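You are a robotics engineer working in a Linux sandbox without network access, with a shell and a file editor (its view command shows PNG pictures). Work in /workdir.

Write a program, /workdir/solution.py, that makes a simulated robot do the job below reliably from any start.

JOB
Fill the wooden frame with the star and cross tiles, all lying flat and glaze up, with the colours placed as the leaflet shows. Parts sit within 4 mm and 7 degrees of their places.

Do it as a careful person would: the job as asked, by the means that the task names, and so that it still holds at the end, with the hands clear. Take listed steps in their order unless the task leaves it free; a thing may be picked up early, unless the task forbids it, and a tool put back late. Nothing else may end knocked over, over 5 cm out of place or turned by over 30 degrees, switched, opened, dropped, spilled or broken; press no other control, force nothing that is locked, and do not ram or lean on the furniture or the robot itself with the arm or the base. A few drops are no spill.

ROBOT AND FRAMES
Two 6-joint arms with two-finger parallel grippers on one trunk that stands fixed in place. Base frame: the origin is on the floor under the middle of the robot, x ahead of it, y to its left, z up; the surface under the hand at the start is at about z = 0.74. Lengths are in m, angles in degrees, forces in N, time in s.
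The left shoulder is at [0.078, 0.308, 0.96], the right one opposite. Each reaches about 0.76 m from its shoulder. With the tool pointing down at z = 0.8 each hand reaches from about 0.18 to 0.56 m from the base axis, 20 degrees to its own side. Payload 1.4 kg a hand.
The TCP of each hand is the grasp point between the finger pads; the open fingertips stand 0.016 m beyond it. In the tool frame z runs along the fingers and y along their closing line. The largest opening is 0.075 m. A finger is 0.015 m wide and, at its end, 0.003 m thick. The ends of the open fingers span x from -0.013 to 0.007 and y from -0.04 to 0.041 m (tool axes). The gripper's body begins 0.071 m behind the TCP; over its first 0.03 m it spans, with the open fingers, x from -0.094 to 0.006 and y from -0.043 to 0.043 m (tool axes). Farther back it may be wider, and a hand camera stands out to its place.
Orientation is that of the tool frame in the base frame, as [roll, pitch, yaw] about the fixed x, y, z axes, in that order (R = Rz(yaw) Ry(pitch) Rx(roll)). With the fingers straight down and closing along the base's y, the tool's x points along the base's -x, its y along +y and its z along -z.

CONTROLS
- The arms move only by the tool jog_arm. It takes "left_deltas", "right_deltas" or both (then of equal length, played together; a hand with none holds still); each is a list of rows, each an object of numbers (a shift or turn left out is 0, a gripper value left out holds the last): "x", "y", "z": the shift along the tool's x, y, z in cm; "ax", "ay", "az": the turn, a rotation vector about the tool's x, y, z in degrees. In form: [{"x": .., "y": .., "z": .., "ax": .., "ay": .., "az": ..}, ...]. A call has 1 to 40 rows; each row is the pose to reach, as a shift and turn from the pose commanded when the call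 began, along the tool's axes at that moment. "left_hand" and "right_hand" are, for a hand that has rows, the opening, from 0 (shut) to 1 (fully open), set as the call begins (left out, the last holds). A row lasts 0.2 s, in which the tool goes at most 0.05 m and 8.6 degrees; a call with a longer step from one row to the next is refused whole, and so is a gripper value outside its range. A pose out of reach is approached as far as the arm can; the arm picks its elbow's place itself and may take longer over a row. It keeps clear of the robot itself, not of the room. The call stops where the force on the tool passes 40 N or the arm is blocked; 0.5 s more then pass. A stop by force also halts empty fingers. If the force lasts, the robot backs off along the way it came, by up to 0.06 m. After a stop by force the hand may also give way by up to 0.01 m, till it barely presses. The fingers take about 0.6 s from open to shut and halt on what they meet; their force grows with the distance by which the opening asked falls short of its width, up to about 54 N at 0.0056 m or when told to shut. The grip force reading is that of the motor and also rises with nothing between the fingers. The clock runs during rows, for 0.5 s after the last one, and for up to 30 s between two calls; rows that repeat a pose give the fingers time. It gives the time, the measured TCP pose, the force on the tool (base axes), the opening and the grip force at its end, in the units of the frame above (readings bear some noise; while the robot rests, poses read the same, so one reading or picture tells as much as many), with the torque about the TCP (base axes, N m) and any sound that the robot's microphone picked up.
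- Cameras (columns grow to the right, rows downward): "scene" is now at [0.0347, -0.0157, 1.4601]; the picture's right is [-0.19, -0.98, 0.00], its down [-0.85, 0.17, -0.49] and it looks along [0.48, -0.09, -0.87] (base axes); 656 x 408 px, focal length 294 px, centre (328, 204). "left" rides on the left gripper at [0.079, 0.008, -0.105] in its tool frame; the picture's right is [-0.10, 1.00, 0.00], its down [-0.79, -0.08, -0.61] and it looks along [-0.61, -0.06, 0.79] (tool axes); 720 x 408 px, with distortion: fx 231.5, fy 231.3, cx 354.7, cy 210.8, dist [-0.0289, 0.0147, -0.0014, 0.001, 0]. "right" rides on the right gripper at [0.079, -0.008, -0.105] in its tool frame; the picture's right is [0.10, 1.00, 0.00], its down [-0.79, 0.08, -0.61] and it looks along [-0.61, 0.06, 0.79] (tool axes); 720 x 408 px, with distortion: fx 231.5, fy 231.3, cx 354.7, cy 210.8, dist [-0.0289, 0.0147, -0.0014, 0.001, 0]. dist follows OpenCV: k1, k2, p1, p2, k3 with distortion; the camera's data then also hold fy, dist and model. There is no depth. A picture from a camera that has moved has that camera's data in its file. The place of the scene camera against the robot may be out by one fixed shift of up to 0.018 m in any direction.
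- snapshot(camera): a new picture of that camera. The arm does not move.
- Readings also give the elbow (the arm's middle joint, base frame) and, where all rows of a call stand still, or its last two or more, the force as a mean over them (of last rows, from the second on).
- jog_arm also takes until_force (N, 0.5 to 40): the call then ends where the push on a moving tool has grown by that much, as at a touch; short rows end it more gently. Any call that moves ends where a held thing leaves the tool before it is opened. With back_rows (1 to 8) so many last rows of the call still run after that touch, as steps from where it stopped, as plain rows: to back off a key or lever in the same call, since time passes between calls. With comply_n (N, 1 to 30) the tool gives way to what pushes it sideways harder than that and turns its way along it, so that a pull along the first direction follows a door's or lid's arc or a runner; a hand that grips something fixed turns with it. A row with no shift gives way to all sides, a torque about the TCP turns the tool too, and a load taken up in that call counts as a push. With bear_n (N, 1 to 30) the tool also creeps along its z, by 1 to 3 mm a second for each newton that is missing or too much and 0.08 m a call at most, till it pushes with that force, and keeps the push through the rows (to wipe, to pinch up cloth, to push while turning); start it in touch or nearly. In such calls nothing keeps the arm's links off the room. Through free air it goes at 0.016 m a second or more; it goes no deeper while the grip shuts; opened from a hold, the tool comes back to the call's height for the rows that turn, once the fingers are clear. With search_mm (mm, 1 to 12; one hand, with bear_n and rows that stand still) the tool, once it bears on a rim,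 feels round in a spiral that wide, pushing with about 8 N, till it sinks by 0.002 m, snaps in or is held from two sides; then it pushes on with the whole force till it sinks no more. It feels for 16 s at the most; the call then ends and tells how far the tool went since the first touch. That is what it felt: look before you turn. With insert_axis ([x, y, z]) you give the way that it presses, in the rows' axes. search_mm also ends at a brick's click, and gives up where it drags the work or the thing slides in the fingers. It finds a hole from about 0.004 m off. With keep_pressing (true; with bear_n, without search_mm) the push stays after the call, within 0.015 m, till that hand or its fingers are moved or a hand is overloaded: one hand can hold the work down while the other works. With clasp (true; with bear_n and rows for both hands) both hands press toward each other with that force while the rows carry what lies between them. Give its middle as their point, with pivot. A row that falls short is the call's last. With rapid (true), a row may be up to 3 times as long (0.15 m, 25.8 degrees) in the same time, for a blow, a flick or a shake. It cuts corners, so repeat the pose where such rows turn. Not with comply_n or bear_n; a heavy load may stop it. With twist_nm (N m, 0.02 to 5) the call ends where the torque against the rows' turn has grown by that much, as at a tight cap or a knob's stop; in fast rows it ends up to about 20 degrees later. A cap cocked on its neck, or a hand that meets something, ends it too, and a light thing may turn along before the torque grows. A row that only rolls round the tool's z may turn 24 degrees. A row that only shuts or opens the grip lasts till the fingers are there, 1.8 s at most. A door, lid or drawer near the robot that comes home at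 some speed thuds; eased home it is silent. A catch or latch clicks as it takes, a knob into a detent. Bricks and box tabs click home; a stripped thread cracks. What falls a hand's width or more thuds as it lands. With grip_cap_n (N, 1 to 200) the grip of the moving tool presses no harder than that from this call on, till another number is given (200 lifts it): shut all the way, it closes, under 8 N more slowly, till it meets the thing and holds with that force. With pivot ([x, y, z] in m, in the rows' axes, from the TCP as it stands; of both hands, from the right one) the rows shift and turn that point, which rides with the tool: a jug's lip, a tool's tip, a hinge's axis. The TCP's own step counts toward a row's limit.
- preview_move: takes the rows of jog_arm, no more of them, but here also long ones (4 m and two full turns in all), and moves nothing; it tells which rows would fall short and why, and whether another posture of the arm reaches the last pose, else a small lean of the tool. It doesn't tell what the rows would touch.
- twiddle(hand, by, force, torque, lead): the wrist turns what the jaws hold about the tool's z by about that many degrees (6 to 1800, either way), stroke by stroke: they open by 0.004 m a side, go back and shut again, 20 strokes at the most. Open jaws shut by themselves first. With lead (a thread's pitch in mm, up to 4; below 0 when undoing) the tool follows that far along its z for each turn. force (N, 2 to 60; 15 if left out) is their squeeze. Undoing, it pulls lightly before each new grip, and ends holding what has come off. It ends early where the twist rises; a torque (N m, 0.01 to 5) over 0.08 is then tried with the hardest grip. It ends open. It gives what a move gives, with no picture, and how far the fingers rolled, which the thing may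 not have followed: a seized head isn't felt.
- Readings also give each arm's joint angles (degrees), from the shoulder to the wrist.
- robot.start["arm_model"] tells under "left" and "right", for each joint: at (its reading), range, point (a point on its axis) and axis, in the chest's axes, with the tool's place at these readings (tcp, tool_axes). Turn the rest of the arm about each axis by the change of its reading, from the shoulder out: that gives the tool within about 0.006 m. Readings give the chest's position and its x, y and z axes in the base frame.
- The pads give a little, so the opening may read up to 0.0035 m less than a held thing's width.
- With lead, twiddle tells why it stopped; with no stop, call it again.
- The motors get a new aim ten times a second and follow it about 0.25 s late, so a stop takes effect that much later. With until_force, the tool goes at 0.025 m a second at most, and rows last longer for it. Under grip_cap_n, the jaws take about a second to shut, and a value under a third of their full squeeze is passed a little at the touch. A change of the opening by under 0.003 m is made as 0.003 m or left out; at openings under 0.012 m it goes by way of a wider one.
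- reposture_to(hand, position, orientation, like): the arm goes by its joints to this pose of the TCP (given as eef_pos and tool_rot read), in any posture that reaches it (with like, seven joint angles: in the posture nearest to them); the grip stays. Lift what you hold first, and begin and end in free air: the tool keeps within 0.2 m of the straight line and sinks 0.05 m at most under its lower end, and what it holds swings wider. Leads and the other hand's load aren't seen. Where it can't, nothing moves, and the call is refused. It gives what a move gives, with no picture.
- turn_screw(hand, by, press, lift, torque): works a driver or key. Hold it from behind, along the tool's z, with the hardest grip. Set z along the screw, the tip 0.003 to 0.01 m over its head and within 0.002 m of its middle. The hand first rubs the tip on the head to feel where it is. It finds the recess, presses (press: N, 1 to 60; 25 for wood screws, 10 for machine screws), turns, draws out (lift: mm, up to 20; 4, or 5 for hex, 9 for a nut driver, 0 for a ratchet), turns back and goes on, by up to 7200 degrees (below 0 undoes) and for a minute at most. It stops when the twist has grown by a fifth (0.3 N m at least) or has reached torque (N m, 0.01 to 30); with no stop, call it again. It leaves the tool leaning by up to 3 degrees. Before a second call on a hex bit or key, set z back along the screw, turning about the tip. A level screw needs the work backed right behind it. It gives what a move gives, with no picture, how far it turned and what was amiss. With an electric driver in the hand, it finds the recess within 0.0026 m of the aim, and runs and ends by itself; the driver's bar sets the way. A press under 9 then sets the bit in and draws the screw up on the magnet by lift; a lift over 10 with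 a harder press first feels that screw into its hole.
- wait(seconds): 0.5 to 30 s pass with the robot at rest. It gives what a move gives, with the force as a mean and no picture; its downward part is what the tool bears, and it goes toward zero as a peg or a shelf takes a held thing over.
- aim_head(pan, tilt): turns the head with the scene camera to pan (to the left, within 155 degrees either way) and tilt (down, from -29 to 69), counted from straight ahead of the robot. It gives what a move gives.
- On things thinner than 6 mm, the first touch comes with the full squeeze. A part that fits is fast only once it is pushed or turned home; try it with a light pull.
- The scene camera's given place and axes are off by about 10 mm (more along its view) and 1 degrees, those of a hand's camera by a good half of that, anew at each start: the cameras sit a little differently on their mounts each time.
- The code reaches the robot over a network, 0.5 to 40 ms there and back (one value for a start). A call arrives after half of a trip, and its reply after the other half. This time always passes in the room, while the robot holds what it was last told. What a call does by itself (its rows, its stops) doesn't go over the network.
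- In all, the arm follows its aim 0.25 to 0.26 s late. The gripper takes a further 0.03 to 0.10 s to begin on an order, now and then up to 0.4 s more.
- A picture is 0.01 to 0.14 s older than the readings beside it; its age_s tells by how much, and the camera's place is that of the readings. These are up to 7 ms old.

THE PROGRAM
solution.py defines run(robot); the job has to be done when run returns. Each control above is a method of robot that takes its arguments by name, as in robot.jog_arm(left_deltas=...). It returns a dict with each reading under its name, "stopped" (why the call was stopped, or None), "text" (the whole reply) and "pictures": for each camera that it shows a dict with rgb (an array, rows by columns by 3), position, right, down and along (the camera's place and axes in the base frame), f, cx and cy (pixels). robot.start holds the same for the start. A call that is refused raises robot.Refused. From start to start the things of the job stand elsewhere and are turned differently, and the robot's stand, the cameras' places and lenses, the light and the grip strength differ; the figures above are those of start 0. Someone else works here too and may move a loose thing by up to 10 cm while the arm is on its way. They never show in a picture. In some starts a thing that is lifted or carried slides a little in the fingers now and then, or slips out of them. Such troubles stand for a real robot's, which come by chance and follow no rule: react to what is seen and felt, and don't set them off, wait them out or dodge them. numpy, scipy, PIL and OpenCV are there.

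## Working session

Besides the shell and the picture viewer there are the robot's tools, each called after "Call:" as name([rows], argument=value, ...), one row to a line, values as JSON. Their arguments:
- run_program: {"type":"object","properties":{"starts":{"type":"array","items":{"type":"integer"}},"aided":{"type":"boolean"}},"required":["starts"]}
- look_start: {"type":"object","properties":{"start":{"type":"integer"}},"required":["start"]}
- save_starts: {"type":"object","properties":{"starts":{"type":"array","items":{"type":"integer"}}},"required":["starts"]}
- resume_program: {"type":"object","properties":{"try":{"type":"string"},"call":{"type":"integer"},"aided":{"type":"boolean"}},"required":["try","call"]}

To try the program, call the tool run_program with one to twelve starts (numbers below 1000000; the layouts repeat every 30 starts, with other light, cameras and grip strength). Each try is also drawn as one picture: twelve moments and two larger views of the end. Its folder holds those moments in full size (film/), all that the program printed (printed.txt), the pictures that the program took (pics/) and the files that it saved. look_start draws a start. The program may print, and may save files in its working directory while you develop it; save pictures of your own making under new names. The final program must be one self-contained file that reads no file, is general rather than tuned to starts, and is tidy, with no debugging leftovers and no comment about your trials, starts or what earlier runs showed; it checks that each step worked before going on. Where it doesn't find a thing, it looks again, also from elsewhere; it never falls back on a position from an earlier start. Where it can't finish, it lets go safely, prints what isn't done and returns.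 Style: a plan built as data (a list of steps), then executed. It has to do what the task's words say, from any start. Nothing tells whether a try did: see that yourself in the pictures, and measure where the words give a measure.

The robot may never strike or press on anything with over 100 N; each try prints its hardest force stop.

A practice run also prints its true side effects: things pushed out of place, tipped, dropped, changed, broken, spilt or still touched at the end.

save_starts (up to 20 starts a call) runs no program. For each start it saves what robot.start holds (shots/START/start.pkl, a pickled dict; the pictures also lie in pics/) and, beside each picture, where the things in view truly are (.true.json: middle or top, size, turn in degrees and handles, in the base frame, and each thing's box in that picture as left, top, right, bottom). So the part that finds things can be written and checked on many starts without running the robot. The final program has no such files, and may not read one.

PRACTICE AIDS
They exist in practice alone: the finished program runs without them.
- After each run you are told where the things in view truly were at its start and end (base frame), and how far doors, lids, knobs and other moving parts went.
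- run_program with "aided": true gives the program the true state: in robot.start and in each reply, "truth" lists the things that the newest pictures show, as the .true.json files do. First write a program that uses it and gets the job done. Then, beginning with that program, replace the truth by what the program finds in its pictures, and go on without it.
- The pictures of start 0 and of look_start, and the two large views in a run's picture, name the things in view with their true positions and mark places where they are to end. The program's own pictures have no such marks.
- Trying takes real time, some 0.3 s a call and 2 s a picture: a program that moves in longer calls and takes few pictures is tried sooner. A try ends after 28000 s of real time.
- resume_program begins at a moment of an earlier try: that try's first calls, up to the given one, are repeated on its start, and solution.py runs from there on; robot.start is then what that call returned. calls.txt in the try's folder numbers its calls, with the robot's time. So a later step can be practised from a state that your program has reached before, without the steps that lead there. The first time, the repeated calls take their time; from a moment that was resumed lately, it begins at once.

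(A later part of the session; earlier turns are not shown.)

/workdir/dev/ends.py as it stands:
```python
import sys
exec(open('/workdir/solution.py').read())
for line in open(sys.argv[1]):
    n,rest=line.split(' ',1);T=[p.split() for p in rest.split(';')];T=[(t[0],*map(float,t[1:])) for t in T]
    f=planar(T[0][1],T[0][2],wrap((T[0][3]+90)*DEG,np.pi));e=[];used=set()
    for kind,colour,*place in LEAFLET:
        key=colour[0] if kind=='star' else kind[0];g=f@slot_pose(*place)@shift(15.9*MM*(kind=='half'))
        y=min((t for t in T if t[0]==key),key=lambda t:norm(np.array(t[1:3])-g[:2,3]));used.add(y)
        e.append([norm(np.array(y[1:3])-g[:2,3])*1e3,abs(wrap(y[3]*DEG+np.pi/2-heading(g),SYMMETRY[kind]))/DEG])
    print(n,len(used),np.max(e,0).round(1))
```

View /workdir/dev/a.png

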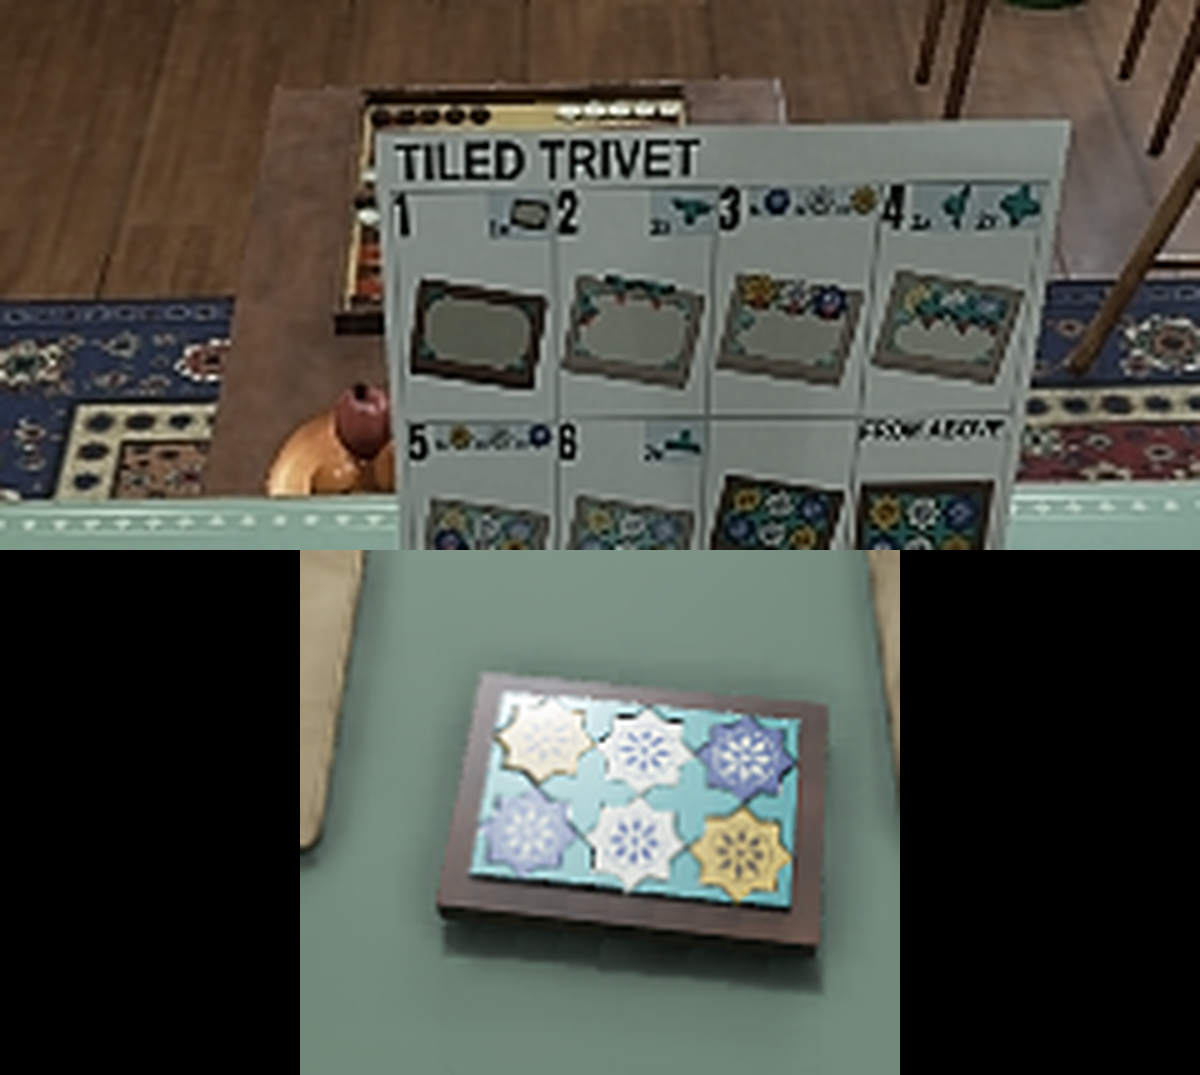

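Call:
run_program(starts=[212,213,214,215,216,217,218,219,220])

```text
start 212: the program ran to its end; ended at 1011 s after 667 calls; force stops 0; side effects: none; picture: runs/046_start212/film.png
truly, at the start (base frame, m): tile frame middle [0.542, -0.117, 0.757], turned -98.0 degrees; blue star tile middle [0.463, 0.119, 0.754], turned -87.0 degrees; yellow star tile middle [0.543, 0.212, 0.754], turned -61.0 degrees; cross tile middle [0.642, 0.171, 0.754], turned -67.0 degrees; yellow star tile middle [0.458, 0.207, 0.754], turned -48.0 degrees; white star tile middle [0.548, 0.124, 0.754], turned -35.0 degrees; white star tile middle [0.538, 0.3, 0.754], turned -74.0 degrees; blue star tile middle [0.453, 0.295, 0.754], turned -22.0 degrees; half cross tile middle [0.44, -0.32, 0.754], turned -85.0 degrees; cross tile middle [0.604, -0.364, 0.754], turned -100.0 degrees; half cross tile middle [0.439, -0.501, 0.754], turned -98.0 degrees; half cross tile middle [0.439, -0.406, 0.754], turned -20.0 degrees; half cross tile middle [0.491, -0.497, 0.754], turned 85.0 degrees; half cross tile middle [0.501, -0.413, 0.754], turned 100.0 degrees; half cross tile middle [0.506, -0.328, 0.754], turned 175.0 degrees; yellow t-shirt middle [0.401, -0.709, 0.773], its own corners (two of the hem, then the upper outer ends) [[0.337, -0.704, 0.741], [0.375, -0.714, 0.741], [0.426, -0.802, 0.741], [0.351, -0.63, 0.741]], the middle of its top edge [0.498, -0.725, 0.741], 22% lying open
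truly, at the end (base frame, m): tile frame middle [0.36, -0.065, 0.757], turned -100.0 degrees; blue star tile middle [0.339, 0.005, 0.766], turned -100.0 degrees; yellow star tile middle [0.318, -0.123, 0.766], turned -146.0 degrees; cross tile middle [0.355, -0.097, 0.766], turned -100.0 degrees; yellow star tile middle [0.402, -0.007, 0.766], turned -55.0 degrees; white star tile middle [0.329, -0.059, 0.766], turned -54.0 degrees; white star tile middle [0.391, -0.071, 0.766], turned -100.0 degrees; blue star tile middle [0.38, -0.133, 0.766], turned -55.0 degrees; half cross tile middle [0.346, -0.144, 0.766], turned -10.0 degrees; cross tile middle [0.366, -0.033, 0.766], turned -9.0 degrees; half cross tile middle [0.402, -0.105, 0.766], turned 79.0 degrees; half cross tile middle [0.414, -0.043, 0.766], turned 80.0 degrees; half cross tile middle [0.309, -0.089, 0.766], turned -101.0 degrees; half cross tile middle [0.318, -0.024, 0.766], turned -101.0 degrees; half cross tile middle [0.373, 0.014, 0.766], turned 170.0 degrees; yellow t-shirt middle [0.401, -0.709, 0.773], its own corners (two of the hem, then the upper outer ends) [[0.337, -0.704, 0.741], [0.375, -0.714, 0.741], [0.426, -0.802, 0.741], [0.351, -0.63, 0.741]], the middle of its top edge [0.498, -0.725, 0.741], 22% lying open
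Setback in pull_frame(): the frame is not in the hand

start 213: the program ran to its end; ended at 966 s after 606 calls; force stops 0; side effects: none; picture: runs/046_start213/film.png
truly, at the start (base frame, m): tile frame middle [0.498, 0.039, 0.757], turned -103.0 degrees; blue star tile middle [0.405, 0.242, 0.754], turned -90.0 degrees; yellow star tile middle [0.49, 0.33, 0.754], turned -64.0 degrees; cross tile middle [0.586, 0.283, 0.754], turned -70.0 degrees; yellow star tile middle [0.405, 0.33, 0.754], turned -51.0 degrees; white star tile middle [0.49, 0.242, 0.754], turned -38.0 degrees; white star tile middle [0.49, 0.418, 0.754], turned -77.0 degrees; blue star tile middle [0.405, 0.418, 0.754], turned -25.0 degrees; half cross tile middle [0.389, -0.202, 0.754], turned -84.0 degrees; cross tile middle [0.553, -0.243, 0.754], turned -99.0 degrees; half cross tile middle [0.391, -0.382, 0.754], turned -97.0 degrees; half cross tile middle [0.39, -0.288, 0.754], turned -19.0 degrees; half cross tile middle [0.442, -0.378, 0.754], turned 86.0 degrees; half cross tile middle [0.451, -0.294, 0.754], turned 101.0 degrees; half cross tile middle [0.455, -0.209, 0.754], turned 176.0 degrees; left tile tray middle [0.538, 0.33, 0.747], turned -90.0 degrees
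truly, at the end (base frame, m): tile frame middle [0.372, 0.014, 0.757], turned -96.0 degrees; blue star tile middle [0.397, -0.052, 0.766], turned -95.0 degrees; yellow star tile middle [0.335, -0.047, 0.766], turned -96.0 degrees; cross tile middle [0.369, -0.018, 0.766], turned -95.0 degrees; yellow star tile middle [0.409, 0.075, 0.766], turned -97.0 degrees; white star tile middle [0.404, 0.011, 0.766], turned -50.0 degrees; white star tile middle [0.34, 0.017, 0.766], turned -140.0 degrees; blue star tile middle [0.347, 0.081, 0.766], turned -52.0 degrees; half cross tile middle [0.364, -0.066, 0.766], turned -5.0 degrees; cross tile middle [0.375, 0.046, 0.766], turned -6.0 degrees; half cross tile middle [0.418, -0.021, 0.766], turned 84.0 degrees; half cross tile middle [0.423, 0.041, 0.766], turned 84.0 degrees; half cross tile middle [0.322, -0.013, 0.766], turned -95.0 degrees; half cross tile middle [0.327, 0.051, 0.766], turned -97.0 degrees; half cross tile middle [0.38, 0.094, 0.766], turned 174.0 degrees; yellow t-shirt middle [0.351, -0.609, 0.773], its own corners (two of the hem, then the upper outer ends) [[0.287, -0.604, 0.741], [0.325, -0.614, 0.741], [0.376, -0.702, 0.741], [0.301, -0.53, 0.741]], the middle of its top edge [0.448, -0.625, 0.741], 22% lying open
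Setback in lay('half', 'teal', -2, 1, 0): things have changed about the tile

start 214: the program ran to its end; ended at 1145 s after 717 calls; force stops 0; side effects: none; picture: runs/046_start214/film.png
truly, at the start (base frame, m): tile frame middle [0.489, 0.08, 0.757], turned -92.0 degrees; blue star tile middle [0.405, 0.307, 0.754], turned -92.0 degrees; yellow star tile middle [0.493, 0.392, 0.754], turned -66.0 degrees; cross tile middle [0.587, 0.342, 0.754], turned -72.0 degrees; yellow star tile middle [0.408, 0.396, 0.754], turned -53.0 degrees; white star tile middle [0.49, 0.304, 0.754], turned -40.0 degrees; white star tile middle [0.497, 0.481, 0.754], turned -79.0 degrees; blue star tile middle [0.412, 0.484, 0.754], turned -27.0 degrees; half cross tile middle [0.386, -0.181, 0.754], turned -86.0 degrees; cross tile middle [0.55, -0.227, 0.754], turned -101.0 degrees; half cross tile middle [0.384, -0.362, 0.754], turned -99.0 degrees; half cross tile middle [0.385, -0.267, 0.754], turned -21.0 degrees; half cross tile middle [0.435, -0.359, 0.754], turned 84.0 degrees; half cross tile middle [0.446, -0.275, 0.754], turned 99.0 degrees; half cross tile middle [0.452, -0.19, 0.754], turned 174.0 degrees; left tile tray middle [0.541, 0.39, 0.747], turned -92.0 degrees
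truly, at the end (base frame, m): tile frame middle [0.373, 0.067, 0.757], turned -91.0 degrees; blue star tile middle [0.404, 0.002, 0.766], turned -136.0 degrees; yellow star tile middle [0.341, 0.003, 0.766], turned -135.0 degrees; cross tile middle [0.373, 0.034, 0.766], turned -90.0 degrees; yellow star tile middle [0.405, 0.131, 0.766], turned -91.0 degrees; white star tile middle [0.406, 0.065, 0.766], turned -46.0 degrees; white star tile middle [0.342, 0.066, 0.766], turned -135.0 degrees; blue star tile middle [0.342, 0.132, 0.766], turned -90.0 degrees; half cross tile middle [0.372, -0.013, 0.766], turned -1.0 degrees; cross tile middle [0.373, 0.098, 0.766], turned -90.0 degrees; half cross tile middle [0.421, 0.033, 0.766], turned 90.0 degrees; half cross tile middle [0.422, 0.098, 0.766], turned 89.0 degrees; half cross tile middle [0.373, 0.147, 0.766], turned 179.0 degrees; half cross tile middle [0.327, 0.098, 0.766], turned -90.0 degrees; half cross tile middle [0.326, 0.035, 0.766], turned -90.0 degrees; yellow t-shirt middle [0.351, -0.559, 0.773], its own corners (two of the hem, then the upper outer ends) [[0.287, -0.554, 0.741], [0.325, -0.564, 0.741], [0.376, -0.652, 0.741], [0.301, -0.48, 0.741]], the middle of its top edge [0.448, -0.575, 0.741], 22% lying open

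start 215: the program ran to its end; ended at 949 s after 612 calls; force stops 0; side effects: none; picture: runs/046_start215/film.png
truly, at the start (base frame, m): tile frame middle [0.469, -0.033, 0.757], turned -122.0 degrees; blue star tile middle [0.406, 0.202, 0.754], turned -89.0 degrees; yellow star tile middle [0.489, 0.292, 0.754], turned -63.0 degrees; cross tile middle [0.587, 0.248, 0.754], turned -69.0 degrees; yellow star tile middle [0.405, 0.291, 0.754], turned -50.0 degrees; white star tile middle [0.491, 0.204, 0.754], turned -37.0 degrees; white star tile middle [0.488, 0.381, 0.754], turned -76.0 degrees; blue star tile middle [0.403, 0.379, 0.754], turned -24.0 degrees; half cross tile middle [0.377, -0.271, 0.754], turned -81.0 degrees; cross tile middle [0.544, -0.304, 0.754], turned -96.0 degrees; half cross tile middle [0.388, -0.451, 0.754], turned -94.0 degrees; half cross tile middle [0.382, -0.357, 0.754], turned -16.0 degrees; half cross tile middle [0.439, -0.444, 0.754], turned 89.0 degrees; half cross tile middle [0.445, -0.36, 0.754], turned 104.0 degrees; half cross tile middle [0.444, -0.275, 0.754], turned 179.0 degrees; right tile tray middle [0.505, -0.353, 0.747], turned -86.0 degrees
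truly, at the end (base frame, m): tile frame middle [0.36, -0.006, 0.757], turned -97.0 degrees; blue star tile middle [0.383, -0.073, 0.766], turned -98.0 degrees; yellow star tile middle [0.32, -0.066, 0.766], turned -142.0 degrees; cross tile middle [0.356, -0.038, 0.766], turned -97.0 degrees; yellow star tile middle [0.398, 0.054, 0.766], turned -97.0 degrees; white star tile middle [0.392, -0.011, 0.766], turned -52.0 degrees; white star tile middle [0.327, -0.003, 0.766], turned -98.0 degrees; blue star tile middle [0.335, 0.063, 0.766], turned -52.0 degrees; half cross tile middle [0.307, -0.032, 0.766], turned -97.0 degrees; cross tile middle [0.364, 0.026, 0.766], turned -6.0 degrees; half cross tile middle [0.403, -0.044, 0.766], turned 83.0 degrees; half cross tile middle [0.412, 0.021, 0.766], turned 83.0 degrees; half cross tile middle [0.35, -0.085, 0.766], turned -7.0 degrees; half cross tile middle [0.316, 0.033, 0.766], turned -97.0 degrees; half cross tile middle [0.369, 0.073, 0.766], turned 173.0 degrees; yellow t-shirt middle [0.352, -0.659, 0.773], its own corners (two of the hem, then the upper outer ends) [[0.287, -0.654, 0.741], [0.325, -0.663, 0.741], [0.376, -0.752, 0.741], [0.302, -0.58, 0.741]], the middle of its top edge [0.448, -0.675, 0.741], 22% lying open

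start 216: the program ran to its end; ended at 1042 s after 663 calls; force stops 0; side effects: none; picture: runs/046_start216/film.png
truly, at the start (base frame, m): tile frame middle [0.582, 0.02, 0.757], turned -68.0 degrees; blue star tile middle [0.461, 0.234, 0.754], turned -90.0 degrees; yellow star tile middle [0.547, 0.322, 0.754], turned -64.0 degrees; cross tile middle [0.643, 0.275, 0.754], turned -70.0 degrees; yellow star tile middle [0.462, 0.323, 0.754], turned -51.0 degrees; white star tile middle [0.546, 0.234, 0.754], turned -38.0 degrees; white star tile middle [0.548, 0.41, 0.754], turned -77.0 degrees; blue star tile middle [0.463, 0.411, 0.754], turned -25.0 degrees; half cross tile middle [0.471, -0.215, 0.754], turned -82.0 degrees; cross tile middle [0.637, -0.25, 0.754], turned -97.0 degrees; half cross tile middle [0.48, -0.395, 0.754], turned -95.0 degrees; half cross tile middle [0.475, -0.301, 0.754], turned -17.0 degrees; half cross tile middle [0.531, -0.389, 0.754], turned 88.0 degrees; half cross tile middle [0.537, -0.304, 0.754], turned 103.0 degrees; half cross tile middle [0.537, -0.22, 0.754], turned 178.0 degrees; yellow t-shirt middle [0.451, -0.609, 0.773], its own corners (two of the hem, then the upper outer ends) [[0.387, -0.604, 0.741], [0.425, -0.614, 0.741], [0.476, -0.702, 0.741], [0.401, -0.53, 0.741]], the middle of its top edge [0.548, -0.625, 0.741], 22% lying open
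truly, at the end (base frame, m): tile frame middle [0.37, 0.008, 0.757], turned -94.0 degrees; blue star tile middle [0.397, -0.059, 0.766], turned -94.0 degrees; yellow star tile middle [0.334, -0.054, 0.766], turned -94.0 degrees; cross tile middle [0.372, 0.039, 0.766], turned -93.0 degrees; yellow star tile middle [0.407, 0.069, 0.766], turned -95.0 degrees; white star tile middle [0.402, 0.004, 0.766], turned -5.0 degrees; white star tile middle [0.339, 0.009, 0.766], turned 176.0 degrees; blue star tile middle [0.343, 0.074, 0.766], turned -48.0 degrees; half cross tile middle [0.364, -0.072, 0.766], turned -4.0 degrees; cross tile middle [0.368, -0.025, 0.766], turned -94.0 degrees; half cross tile middle [0.417, -0.029, 0.766], turned 86.0 degrees; half cross tile middle [0.421, 0.034, 0.766], turned 86.0 degrees; half cross tile middle [0.321, -0.022, 0.766], turned -95.0 degrees; half cross tile middle [0.326, 0.042, 0.766], turned -93.0 degrees; half cross tile middle [0.375, 0.088, 0.766], turned 176.0 degrees; yellow t-shirt middle [0.451, -0.609, 0.773], its own corners (two of the hem, then the upper outer ends) [[0.387, -0.604, 0.741], [0.425, -0.614, 0.741], [0.476, -0.702, 0.741], [0.401, -0.53, 0.741]], the middle of its top edge [0.548, -0.625, 0.741], 22% lying open
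Setback in lay('half', 'teal', -2, 1, 0): things have changed about the tile

start 217: the program ran to its end; ended at 1246 s after 758 calls; force stops 0; side effects: none; picture: runs/046_start217/film.png
truly, at the start (base frame, m): tile frame middle [0.58, -0.155, 0.757], turned -76.0 degrees; blue star tile middle [0.479, 0.096, 0.754], turned -93.0 degrees; yellow star tile middle [0.568, 0.18, 0.754], turned -67.0 degrees; cross tile middle [0.662, 0.129, 0.754], turned -73.0 degrees; yellow star tile middle [0.483, 0.184, 0.754], turned -54.0 degrees; white star tile middle [0.564, 0.092, 0.754], turned -41.0 degrees; white star tile middle [0.572, 0.268, 0.754], turned -80.0 degrees; blue star tile middle [0.487, 0.273, 0.754], turned -28.0 degrees; half cross tile middle [0.492, -0.369, 0.754], turned -90.0 degrees; cross tile middle [0.652, -0.426, 0.754], turned -105.0 degrees; half cross tile middle [0.477, -0.549, 0.754], turned -103.0 degrees; half cross tile middle [0.485, -0.455, 0.754], turned -25.0 degrees; half cross tile middle [0.528, -0.549, 0.754], turned 80.0 degrees; half cross tile middle [0.546, -0.466, 0.754], turned 95.0 degrees; half cross tile middle [0.557, -0.383, 0.754], turned 170.0 degrees; yellow t-shirt middle [0.451, -0.759, 0.773], its own corners (two of the hem, then the upper outer ends) [[0.387, -0.754, 0.741], [0.425, -0.764, 0.741], [0.476, -0.852, 0.741], [0.401, -0.68, 0.741]], the middle of its top edge [0.548, -0.775, 0.741], 22% lying open
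truly, at the end (base frame, m): tile frame middle [0.366, -0.081, 0.757], turned -100.0 degrees; blue star tile middle [0.345, -0.013, 0.766], turned 170.0 degrees; yellow star tile middle [0.324, -0.139, 0.766], turned -145.0 degrees; cross tile middle [0.36, -0.113, 0.766], turned 169.0 degrees; yellow star tile middle [0.409, -0.023, 0.766], turned -55.0 degrees; white star tile middle [0.336, -0.076, 0.766], turned -56.0 degrees; white star tile middle [0.398, -0.089, 0.766], turned -101.0 degrees; blue star tile middle [0.386, -0.151, 0.766], turned -55.0 degrees; half cross tile middle [0.408, -0.123, 0.766], turned 80.0 degrees; cross tile middle [0.373, -0.05, 0.766], turned -10.0 degrees; half cross tile middle [0.352, -0.16, 0.766], turned -10.0 degrees; half cross tile middle [0.419, -0.061, 0.766], turned 80.0 degrees; half cross tile middle [0.313, -0.105, 0.766], turned -101.0 degrees; half cross tile middle [0.323, -0.041, 0.766], turned -101.0 degrees; half cross tile middle [0.38, -0.002, 0.766], turned 170.0 degrees; right tile tray middle [0.606, -0.469, 0.747], turned -95.0 degrees
Setback in pull_frame(): the frame is not in the hand
Setback in pull_frame(): the frame has been moved
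Setback in lay('cross', 'teal', 0, -1, 0): the tile is not in the hand

start 218: the program ran to its end; ended at 1438 s after 789 calls; force stops 0; side effects: none; picture: runs/046_start218/film.png
truly, at the start (base frame, m): tile frame middle [0.521, 0.055, 0.757], turned -82.0 degrees; blue star tile middle [0.46, 0.33, 0.754], turned -95.0 degrees; yellow star tile middle [0.553, 0.411, 0.754], turned -69.0 degrees; cross tile middle [0.644, 0.356, 0.754], turned -75.0 degrees; yellow star tile middle [0.468, 0.418, 0.754], turned -56.0 degrees; white star tile middle [0.545, 0.323, 0.754], turned -43.0 degrees; white star tile middle [0.561, 0.499, 0.754], turned -82.0 degrees; blue star tile middle [0.476, 0.506, 0.754], turned -30.0 degrees; half cross tile middle [0.445, -0.173, 0.754], turned -85.0 degrees; cross tile middle [0.609, -0.216, 0.754], turned -100.0 degrees; half cross tile middle [0.445, -0.353, 0.754], turned -98.0 degrees; half cross tile middle [0.445, -0.259, 0.754], turned -20.0 degrees; half cross tile middle [0.497, -0.35, 0.754], turned 85.0 degrees; half cross tile middle [0.507, -0.265, 0.754], turned 100.0 degrees; half cross tile middle [0.511, -0.181, 0.754], turned 175.0 degrees; yellow t-shirt middle [0.401, -0.559, 0.773], its own corners (two of the hem, then the upper outer ends) [[0.337, -0.554, 0.741], [0.375, -0.564, 0.741], [0.426, -0.652, 0.741], [0.351, -0.48, 0.741]], the middle of its top edge [0.498, -0.575, 0.741], 22% lying open
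truly, at the end (base frame, m): tile frame middle [0.342, 0.029, 0.757], turned -95.0 degrees; blue star tile middle [0.368, -0.037, 0.766], turned -139.0 degrees; yellow star tile middle [0.305, -0.033, 0.766], turned -140.0 degrees; cross tile middle [0.34, -0.003, 0.766], turned -96.0 degrees; yellow star tile middle [0.379, 0.09, 0.766], turned -94.0 degrees; white star tile middle [0.374, 0.026, 0.766], turned -139.0 degrees; white star tile middle [0.311, 0.031, 0.766], turned -140.0 degrees; blue star tile middle [0.314, 0.096, 0.766], turned -94.0 degrees; half cross tile middle [0.336, -0.05, 0.766], turned -5.0 degrees; cross tile middle [0.345, 0.061, 0.766], turned -94.0 degrees; half cross tile middle [0.388, -0.006, 0.766], turned 85.0 degrees; half cross tile middle [0.393, 0.057, 0.766], turned 85.0 degrees; half cross tile middle [0.293, 0.0, 0.766], turned -95.0 degrees; half cross tile middle [0.297, 0.064, 0.766], turned -93.0 degrees; half cross tile middle [0.347, 0.108, 0.766], turned 175.0 degrees; yellow t-shirt middle [0.401, -0.559, 0.773], its own corners (two of the hem, then the upper outer ends) [[0.337, -0.554, 0.741], [0.375, -0.564, 0.741], [0.426, -0.652, 0.741], [0.351, -0.48, 0.741]], the middle of its top edge [0.498, -0.575, 0.741], 22% lying open
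Setback in pull_frame(): the frame is not in the hand
Setback in lay('half', 'teal', 0, -3, 90): the tile does not lie flat
Setback in lay('star', 'white', -1, 0, 0): the tile is not in the hand

start 219: the program ran to its end; ended at 1062 s after 671 calls; force stops 0; side effects: none; picture: runs/046_start219/film.png
truly, at the start (base frame, m): tile frame middle [0.463, -0.094, 0.757], turned -78.0 degrees; blue star tile middle [0.407, 0.126, 0.754], turned -82.0 degrees; yellow star tile middle [0.478, 0.225, 0.754], turned -56.0 degrees; cross tile middle [0.58, 0.193, 0.754], turned -62.0 degrees; yellow star tile middle [0.394, 0.213, 0.754], turned -43.0 degrees; white star tile middle [0.491, 0.138, 0.754], turned -30.0 degrees; white star tile middle [0.465, 0.313, 0.754], turned -69.0 degrees; blue star tile middle [0.381, 0.3, 0.754], turned -17.0 degrees; half cross tile middle [0.384, -0.296, 0.754], turned -86.0 degrees; cross tile middle [0.547, -0.342, 0.754], turned -101.0 degrees; half cross tile middle [0.381, -0.476, 0.754], turned -99.0 degrees; half cross tile middle [0.382, -0.382, 0.754], turned -21.0 degrees; half cross tile middle [0.432, -0.473, 0.754], turned 84.0 degrees; half cross tile middle [0.444, -0.389, 0.754], turned 99.0 degrees; half cross tile middle [0.45, -0.305, 0.754], turned 174.0 degrees; left tile tray middle [0.526, 0.232, 0.747], turned -82.0 degrees
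truly, at the end (base frame, m): tile frame middle [0.352, -0.06, 0.757], turned -106.0 degrees; blue star tile middle [0.364, -0.13, 0.766], turned -106.0 degrees; yellow star tile middle [0.303, -0.114, 0.766], turned -106.0 degrees; cross tile middle [0.342, -0.091, 0.766], turned -106.0 degrees; yellow star tile middle [0.401, -0.008, 0.766], turned -106.0 degrees; white star tile middle [0.32, -0.052, 0.766], turned -61.0 degrees; white star tile middle [0.383, -0.069, 0.766], turned -106.0 degrees; blue star tile middle [0.338, 0.01, 0.766], turned -60.0 degrees; half cross tile middle [0.329, -0.137, 0.766], turned -16.0 degrees; cross tile middle [0.36, -0.03, 0.766], turned -106.0 degrees; half cross tile middle [0.389, -0.104, 0.766], turned 74.0 degrees; half cross tile middle [0.407, -0.044, 0.766], turned 74.0 degrees; half cross tile middle [0.296, -0.08, 0.766], turned -106.0 degrees; half cross tile middle [0.314, -0.017, 0.766], turned -107.0 degrees; half cross tile middle [0.372, 0.016, 0.766], turned 165.0 degrees; yellow t-shirt middle [0.351, -0.709, 0.773], its own corners (two of the hem, then the upper outer ends) [[0.287, -0.704, 0.741], [0.325, -0.714, 0.741], [0.376, -0.802, 0.741], [0.301, -0.63, 0.741]], the middle of its top edge [0.448, -0.725, 0.741], 22% lying open
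Setback in lay('half', 'teal', 0, -3, 90): the tile does not lie flat

start 220: the program ran to its end; ended at 1008 s after 624 calls; force stops 0; side effects: none; picture: runs/046_start220/film.png
truly, at the start (base frame, m): tile frame middle [0.493, 0.004, 0.757], turned -82.0 degrees; blue star tile middle [0.382, 0.218, 0.754], turned -91.0 degrees; yellow star tile middle [0.469, 0.305, 0.754], turned -65.0 degrees; cross tile middle [0.564, 0.257, 0.754], turned -71.0 degrees; yellow star tile middle [0.384, 0.306, 0.754], turned -52.0 degrees; white star tile middle [0.467, 0.216, 0.754], turned -39.0 degrees; white star tile middle [0.47, 0.393, 0.754], turned -78.0 degrees; blue star tile middle [0.385, 0.394, 0.754], turned -26.0 degrees; half cross tile middle [0.377, -0.238, 0.754], turned -83.0 degrees; cross tile middle [0.542, -0.277, 0.754], turned -98.0 degrees; half cross tile middle [0.382, -0.418, 0.754], turned -96.0 degrees; half cross tile middle [0.379, -0.324, 0.754], turned -18.0 degrees; half cross tile middle [0.433, -0.413, 0.754], turned 87.0 degrees; half cross tile middle [0.441, -0.329, 0.754], turned 102.0 degrees; half cross tile middle [0.443, -0.244, 0.754], turned 177.0 degrees; right tile tray middle [0.502, -0.325, 0.747], turned -88.0 degrees
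truly, at the end (base frame, m): tile frame middle [0.386, -0.014, 0.757], turned -81.0 degrees; blue star tile middle [0.426, -0.072, 0.766], turned -126.0 degrees; yellow star tile middle [0.363, -0.081, 0.766], turned -126.0 degrees; cross tile middle [0.39, -0.045, 0.766], turned -81.0 degrees; yellow star tile middle [0.407, 0.054, 0.766], turned -82.0 degrees; white star tile middle [0.418, -0.009, 0.766], turned -80.0 degrees; white star tile middle [0.354, -0.018, 0.766], turned -172.0 degrees; blue star tile middle [0.345, 0.045, 0.766], turned -81.0 degrees; half cross tile middle [0.397, -0.093, 0.766], turned 9.0 degrees; cross tile middle [0.381, 0.017, 0.766], turned 8.0 degrees; half cross tile middle [0.439, -0.037, 0.766], turned 99.0 degrees; half cross tile middle [0.428, 0.025, 0.766], turned 99.0 degrees; half cross tile middle [0.343, -0.051, 0.766], turned -82.0 degrees; half cross tile middle [0.334, 0.011, 0.766], turned -81.0 degrees; half cross tile middle [0.373, 0.066, 0.766], turned -171.0 degrees; yellow t-shirt middle [0.351, -0.609, 0.773], its own corners (two of the hem, then the upper outer ends) [[0.287, -0.604, 0.741], [0.325, -0.614, 0.741], [0.376, -0.702, 0.741], [0.301, -0.53, 0.741]], the middle of its top edge [0.448, -0.625, 0.741], 22% lying open
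Setback in pull_frame(): the frame is not in the hand
```

```bash
cd /workdir; cmp solution.py runs/046_start212/solution.py && cmp solution.py runs/044_start200/solution.py && echo unchanged; cat > dev/ends046.txt <<'EOF'
212 F .36 -.065 -100; b .339 .005 -100; y .318 -.123 -146; c .355 -.097 -100; y .402 -.007 -55; w .329 -.059 -54; w .391 -.071 -100; b .38 -.133 -55; h .346 -.144 -10; c .366 -.033 -9; h .402 -.105 79; h .414 -.043 80; h .309 -.089 -101; h .318 -.024 -101; h .373 .014 170
213 F .372 .014 -96; b .397 -.052 -95; y .335 -.047 -96; c .369 -.018 -95; y .409 .075 -97; w .404 .011 -50; w .34 .017 -140; b .347 .081 -52; h .364 -.066 -5; c .375 .046 -6; h .418 -.021 84; h .423 .041 84; h .322 -.013 -95; h .327 .051 -97; h .38 .094 174
214 F .373 .067 -91; b .404 .002 -136; y .341 .003 -135; c .373 .034 -90; y .405 .131 -91; w .406 .065 -46; w .342 .066 -135; b .342 .132 -90; h .372 -.013 -1; c .373 .098 -90; h .421 .033 90; h .422 .098 89; h .373 .147 179; h .327 .098 -90; h .326 .035 -90
215 F .36 -.006 -97; b .383 -.073 -98; y .32 -.066 -142; c .356 -.038 -97; y .398 .054 -97; w .392 -.011 -52; w .327 -.003 -98; b .335 .063 -52; h .307 -.032 -97; c .364 .026 -6; h .403 -.044 83; h .412 .021 83; h .35 -.085 -7; h .316 .033 -97; h .369 .073 173
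216 F .37 .008 -94; b .397 -.059 -94; y .334 -.054 -94; c .372 .039 -93; y .407 .069 -95; w .402 .004 -5; w .339 .009 176; b .343 .074 -48; h .364 -.072 -4; c .368 -.025 -94; h .417 -.029 86; h .421 .034 86; h .321 -.022 -95; h .326 .042 -93; h .375 .088 176
217 F .366 -.081 -100; b .345 -.013 170; y .324 -.139 -145; c .36 -.113 169; y .409 -.023 -55; w .336 -.076 -56; w .398 -.089 -101; b .386 -.151 -55; h .408 -.123 80; c .373 -.05 -10; h .352 -.16 -10; h .419 -.061 80; h .313 -.105 -101; h .323 -.041 -101; h .38 -.002 170
218 F .342 .029 -95; b .368 -.037 -139; y .305 -.033 -140; c .34 -.003 -96; y .379 .09 -94; w .374 .026 -139; w .311 .031 -140; b .314 .096 -94; h .336 -.05 -5; c .345 .061 -94; h .388 -.006 85; h .393 .057 85; h .293 0 -95; h .297 .064 -93; h .347 .108 175
219 F .352 -.06 -106; b .364 -.13 -106; y .303 -.114 -106; c .342 -.091 -106; y .401 -.008 -106; w .32 -.052 -61; w .383 -.069 -106; b .338 .01 -60; h .329 -.137 -16; c .36 -.03 -106; h .389 -.104 74; h .407 -.044 74; h .296 -.08 -106; h .314 -.017 -107; h .372 .016 165
220 F .386 -.014 -81; b .426 -.072 -126; y .363 -.081 -126; c .39 -.045 -81; y .407 .054 -82; w .418 -.009 -80; w .354 -.018 -172; b .345 .045 -81; h .397 -.093 9; c .381 .017 8; h .439 -.037 99; h .428 .025 99; h .343 -.051 -82; h .334 .011 -81; h .373 .066 -171
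EOF
python3 dev/ends.py dev/ends046.txt
```

```text
unchanged
212 14 [2.3 1. ]
213 14 [2.4 1. ]
214 14 [2.6 1. ]
215 14 [1.7 1. ]
216 14 [2.7 1. ]
217 14 [3.2 1. ]
218 14 [2.3 2. ]
219 14 [2.6 1. ]
220 14 [2.3 1. ]
```

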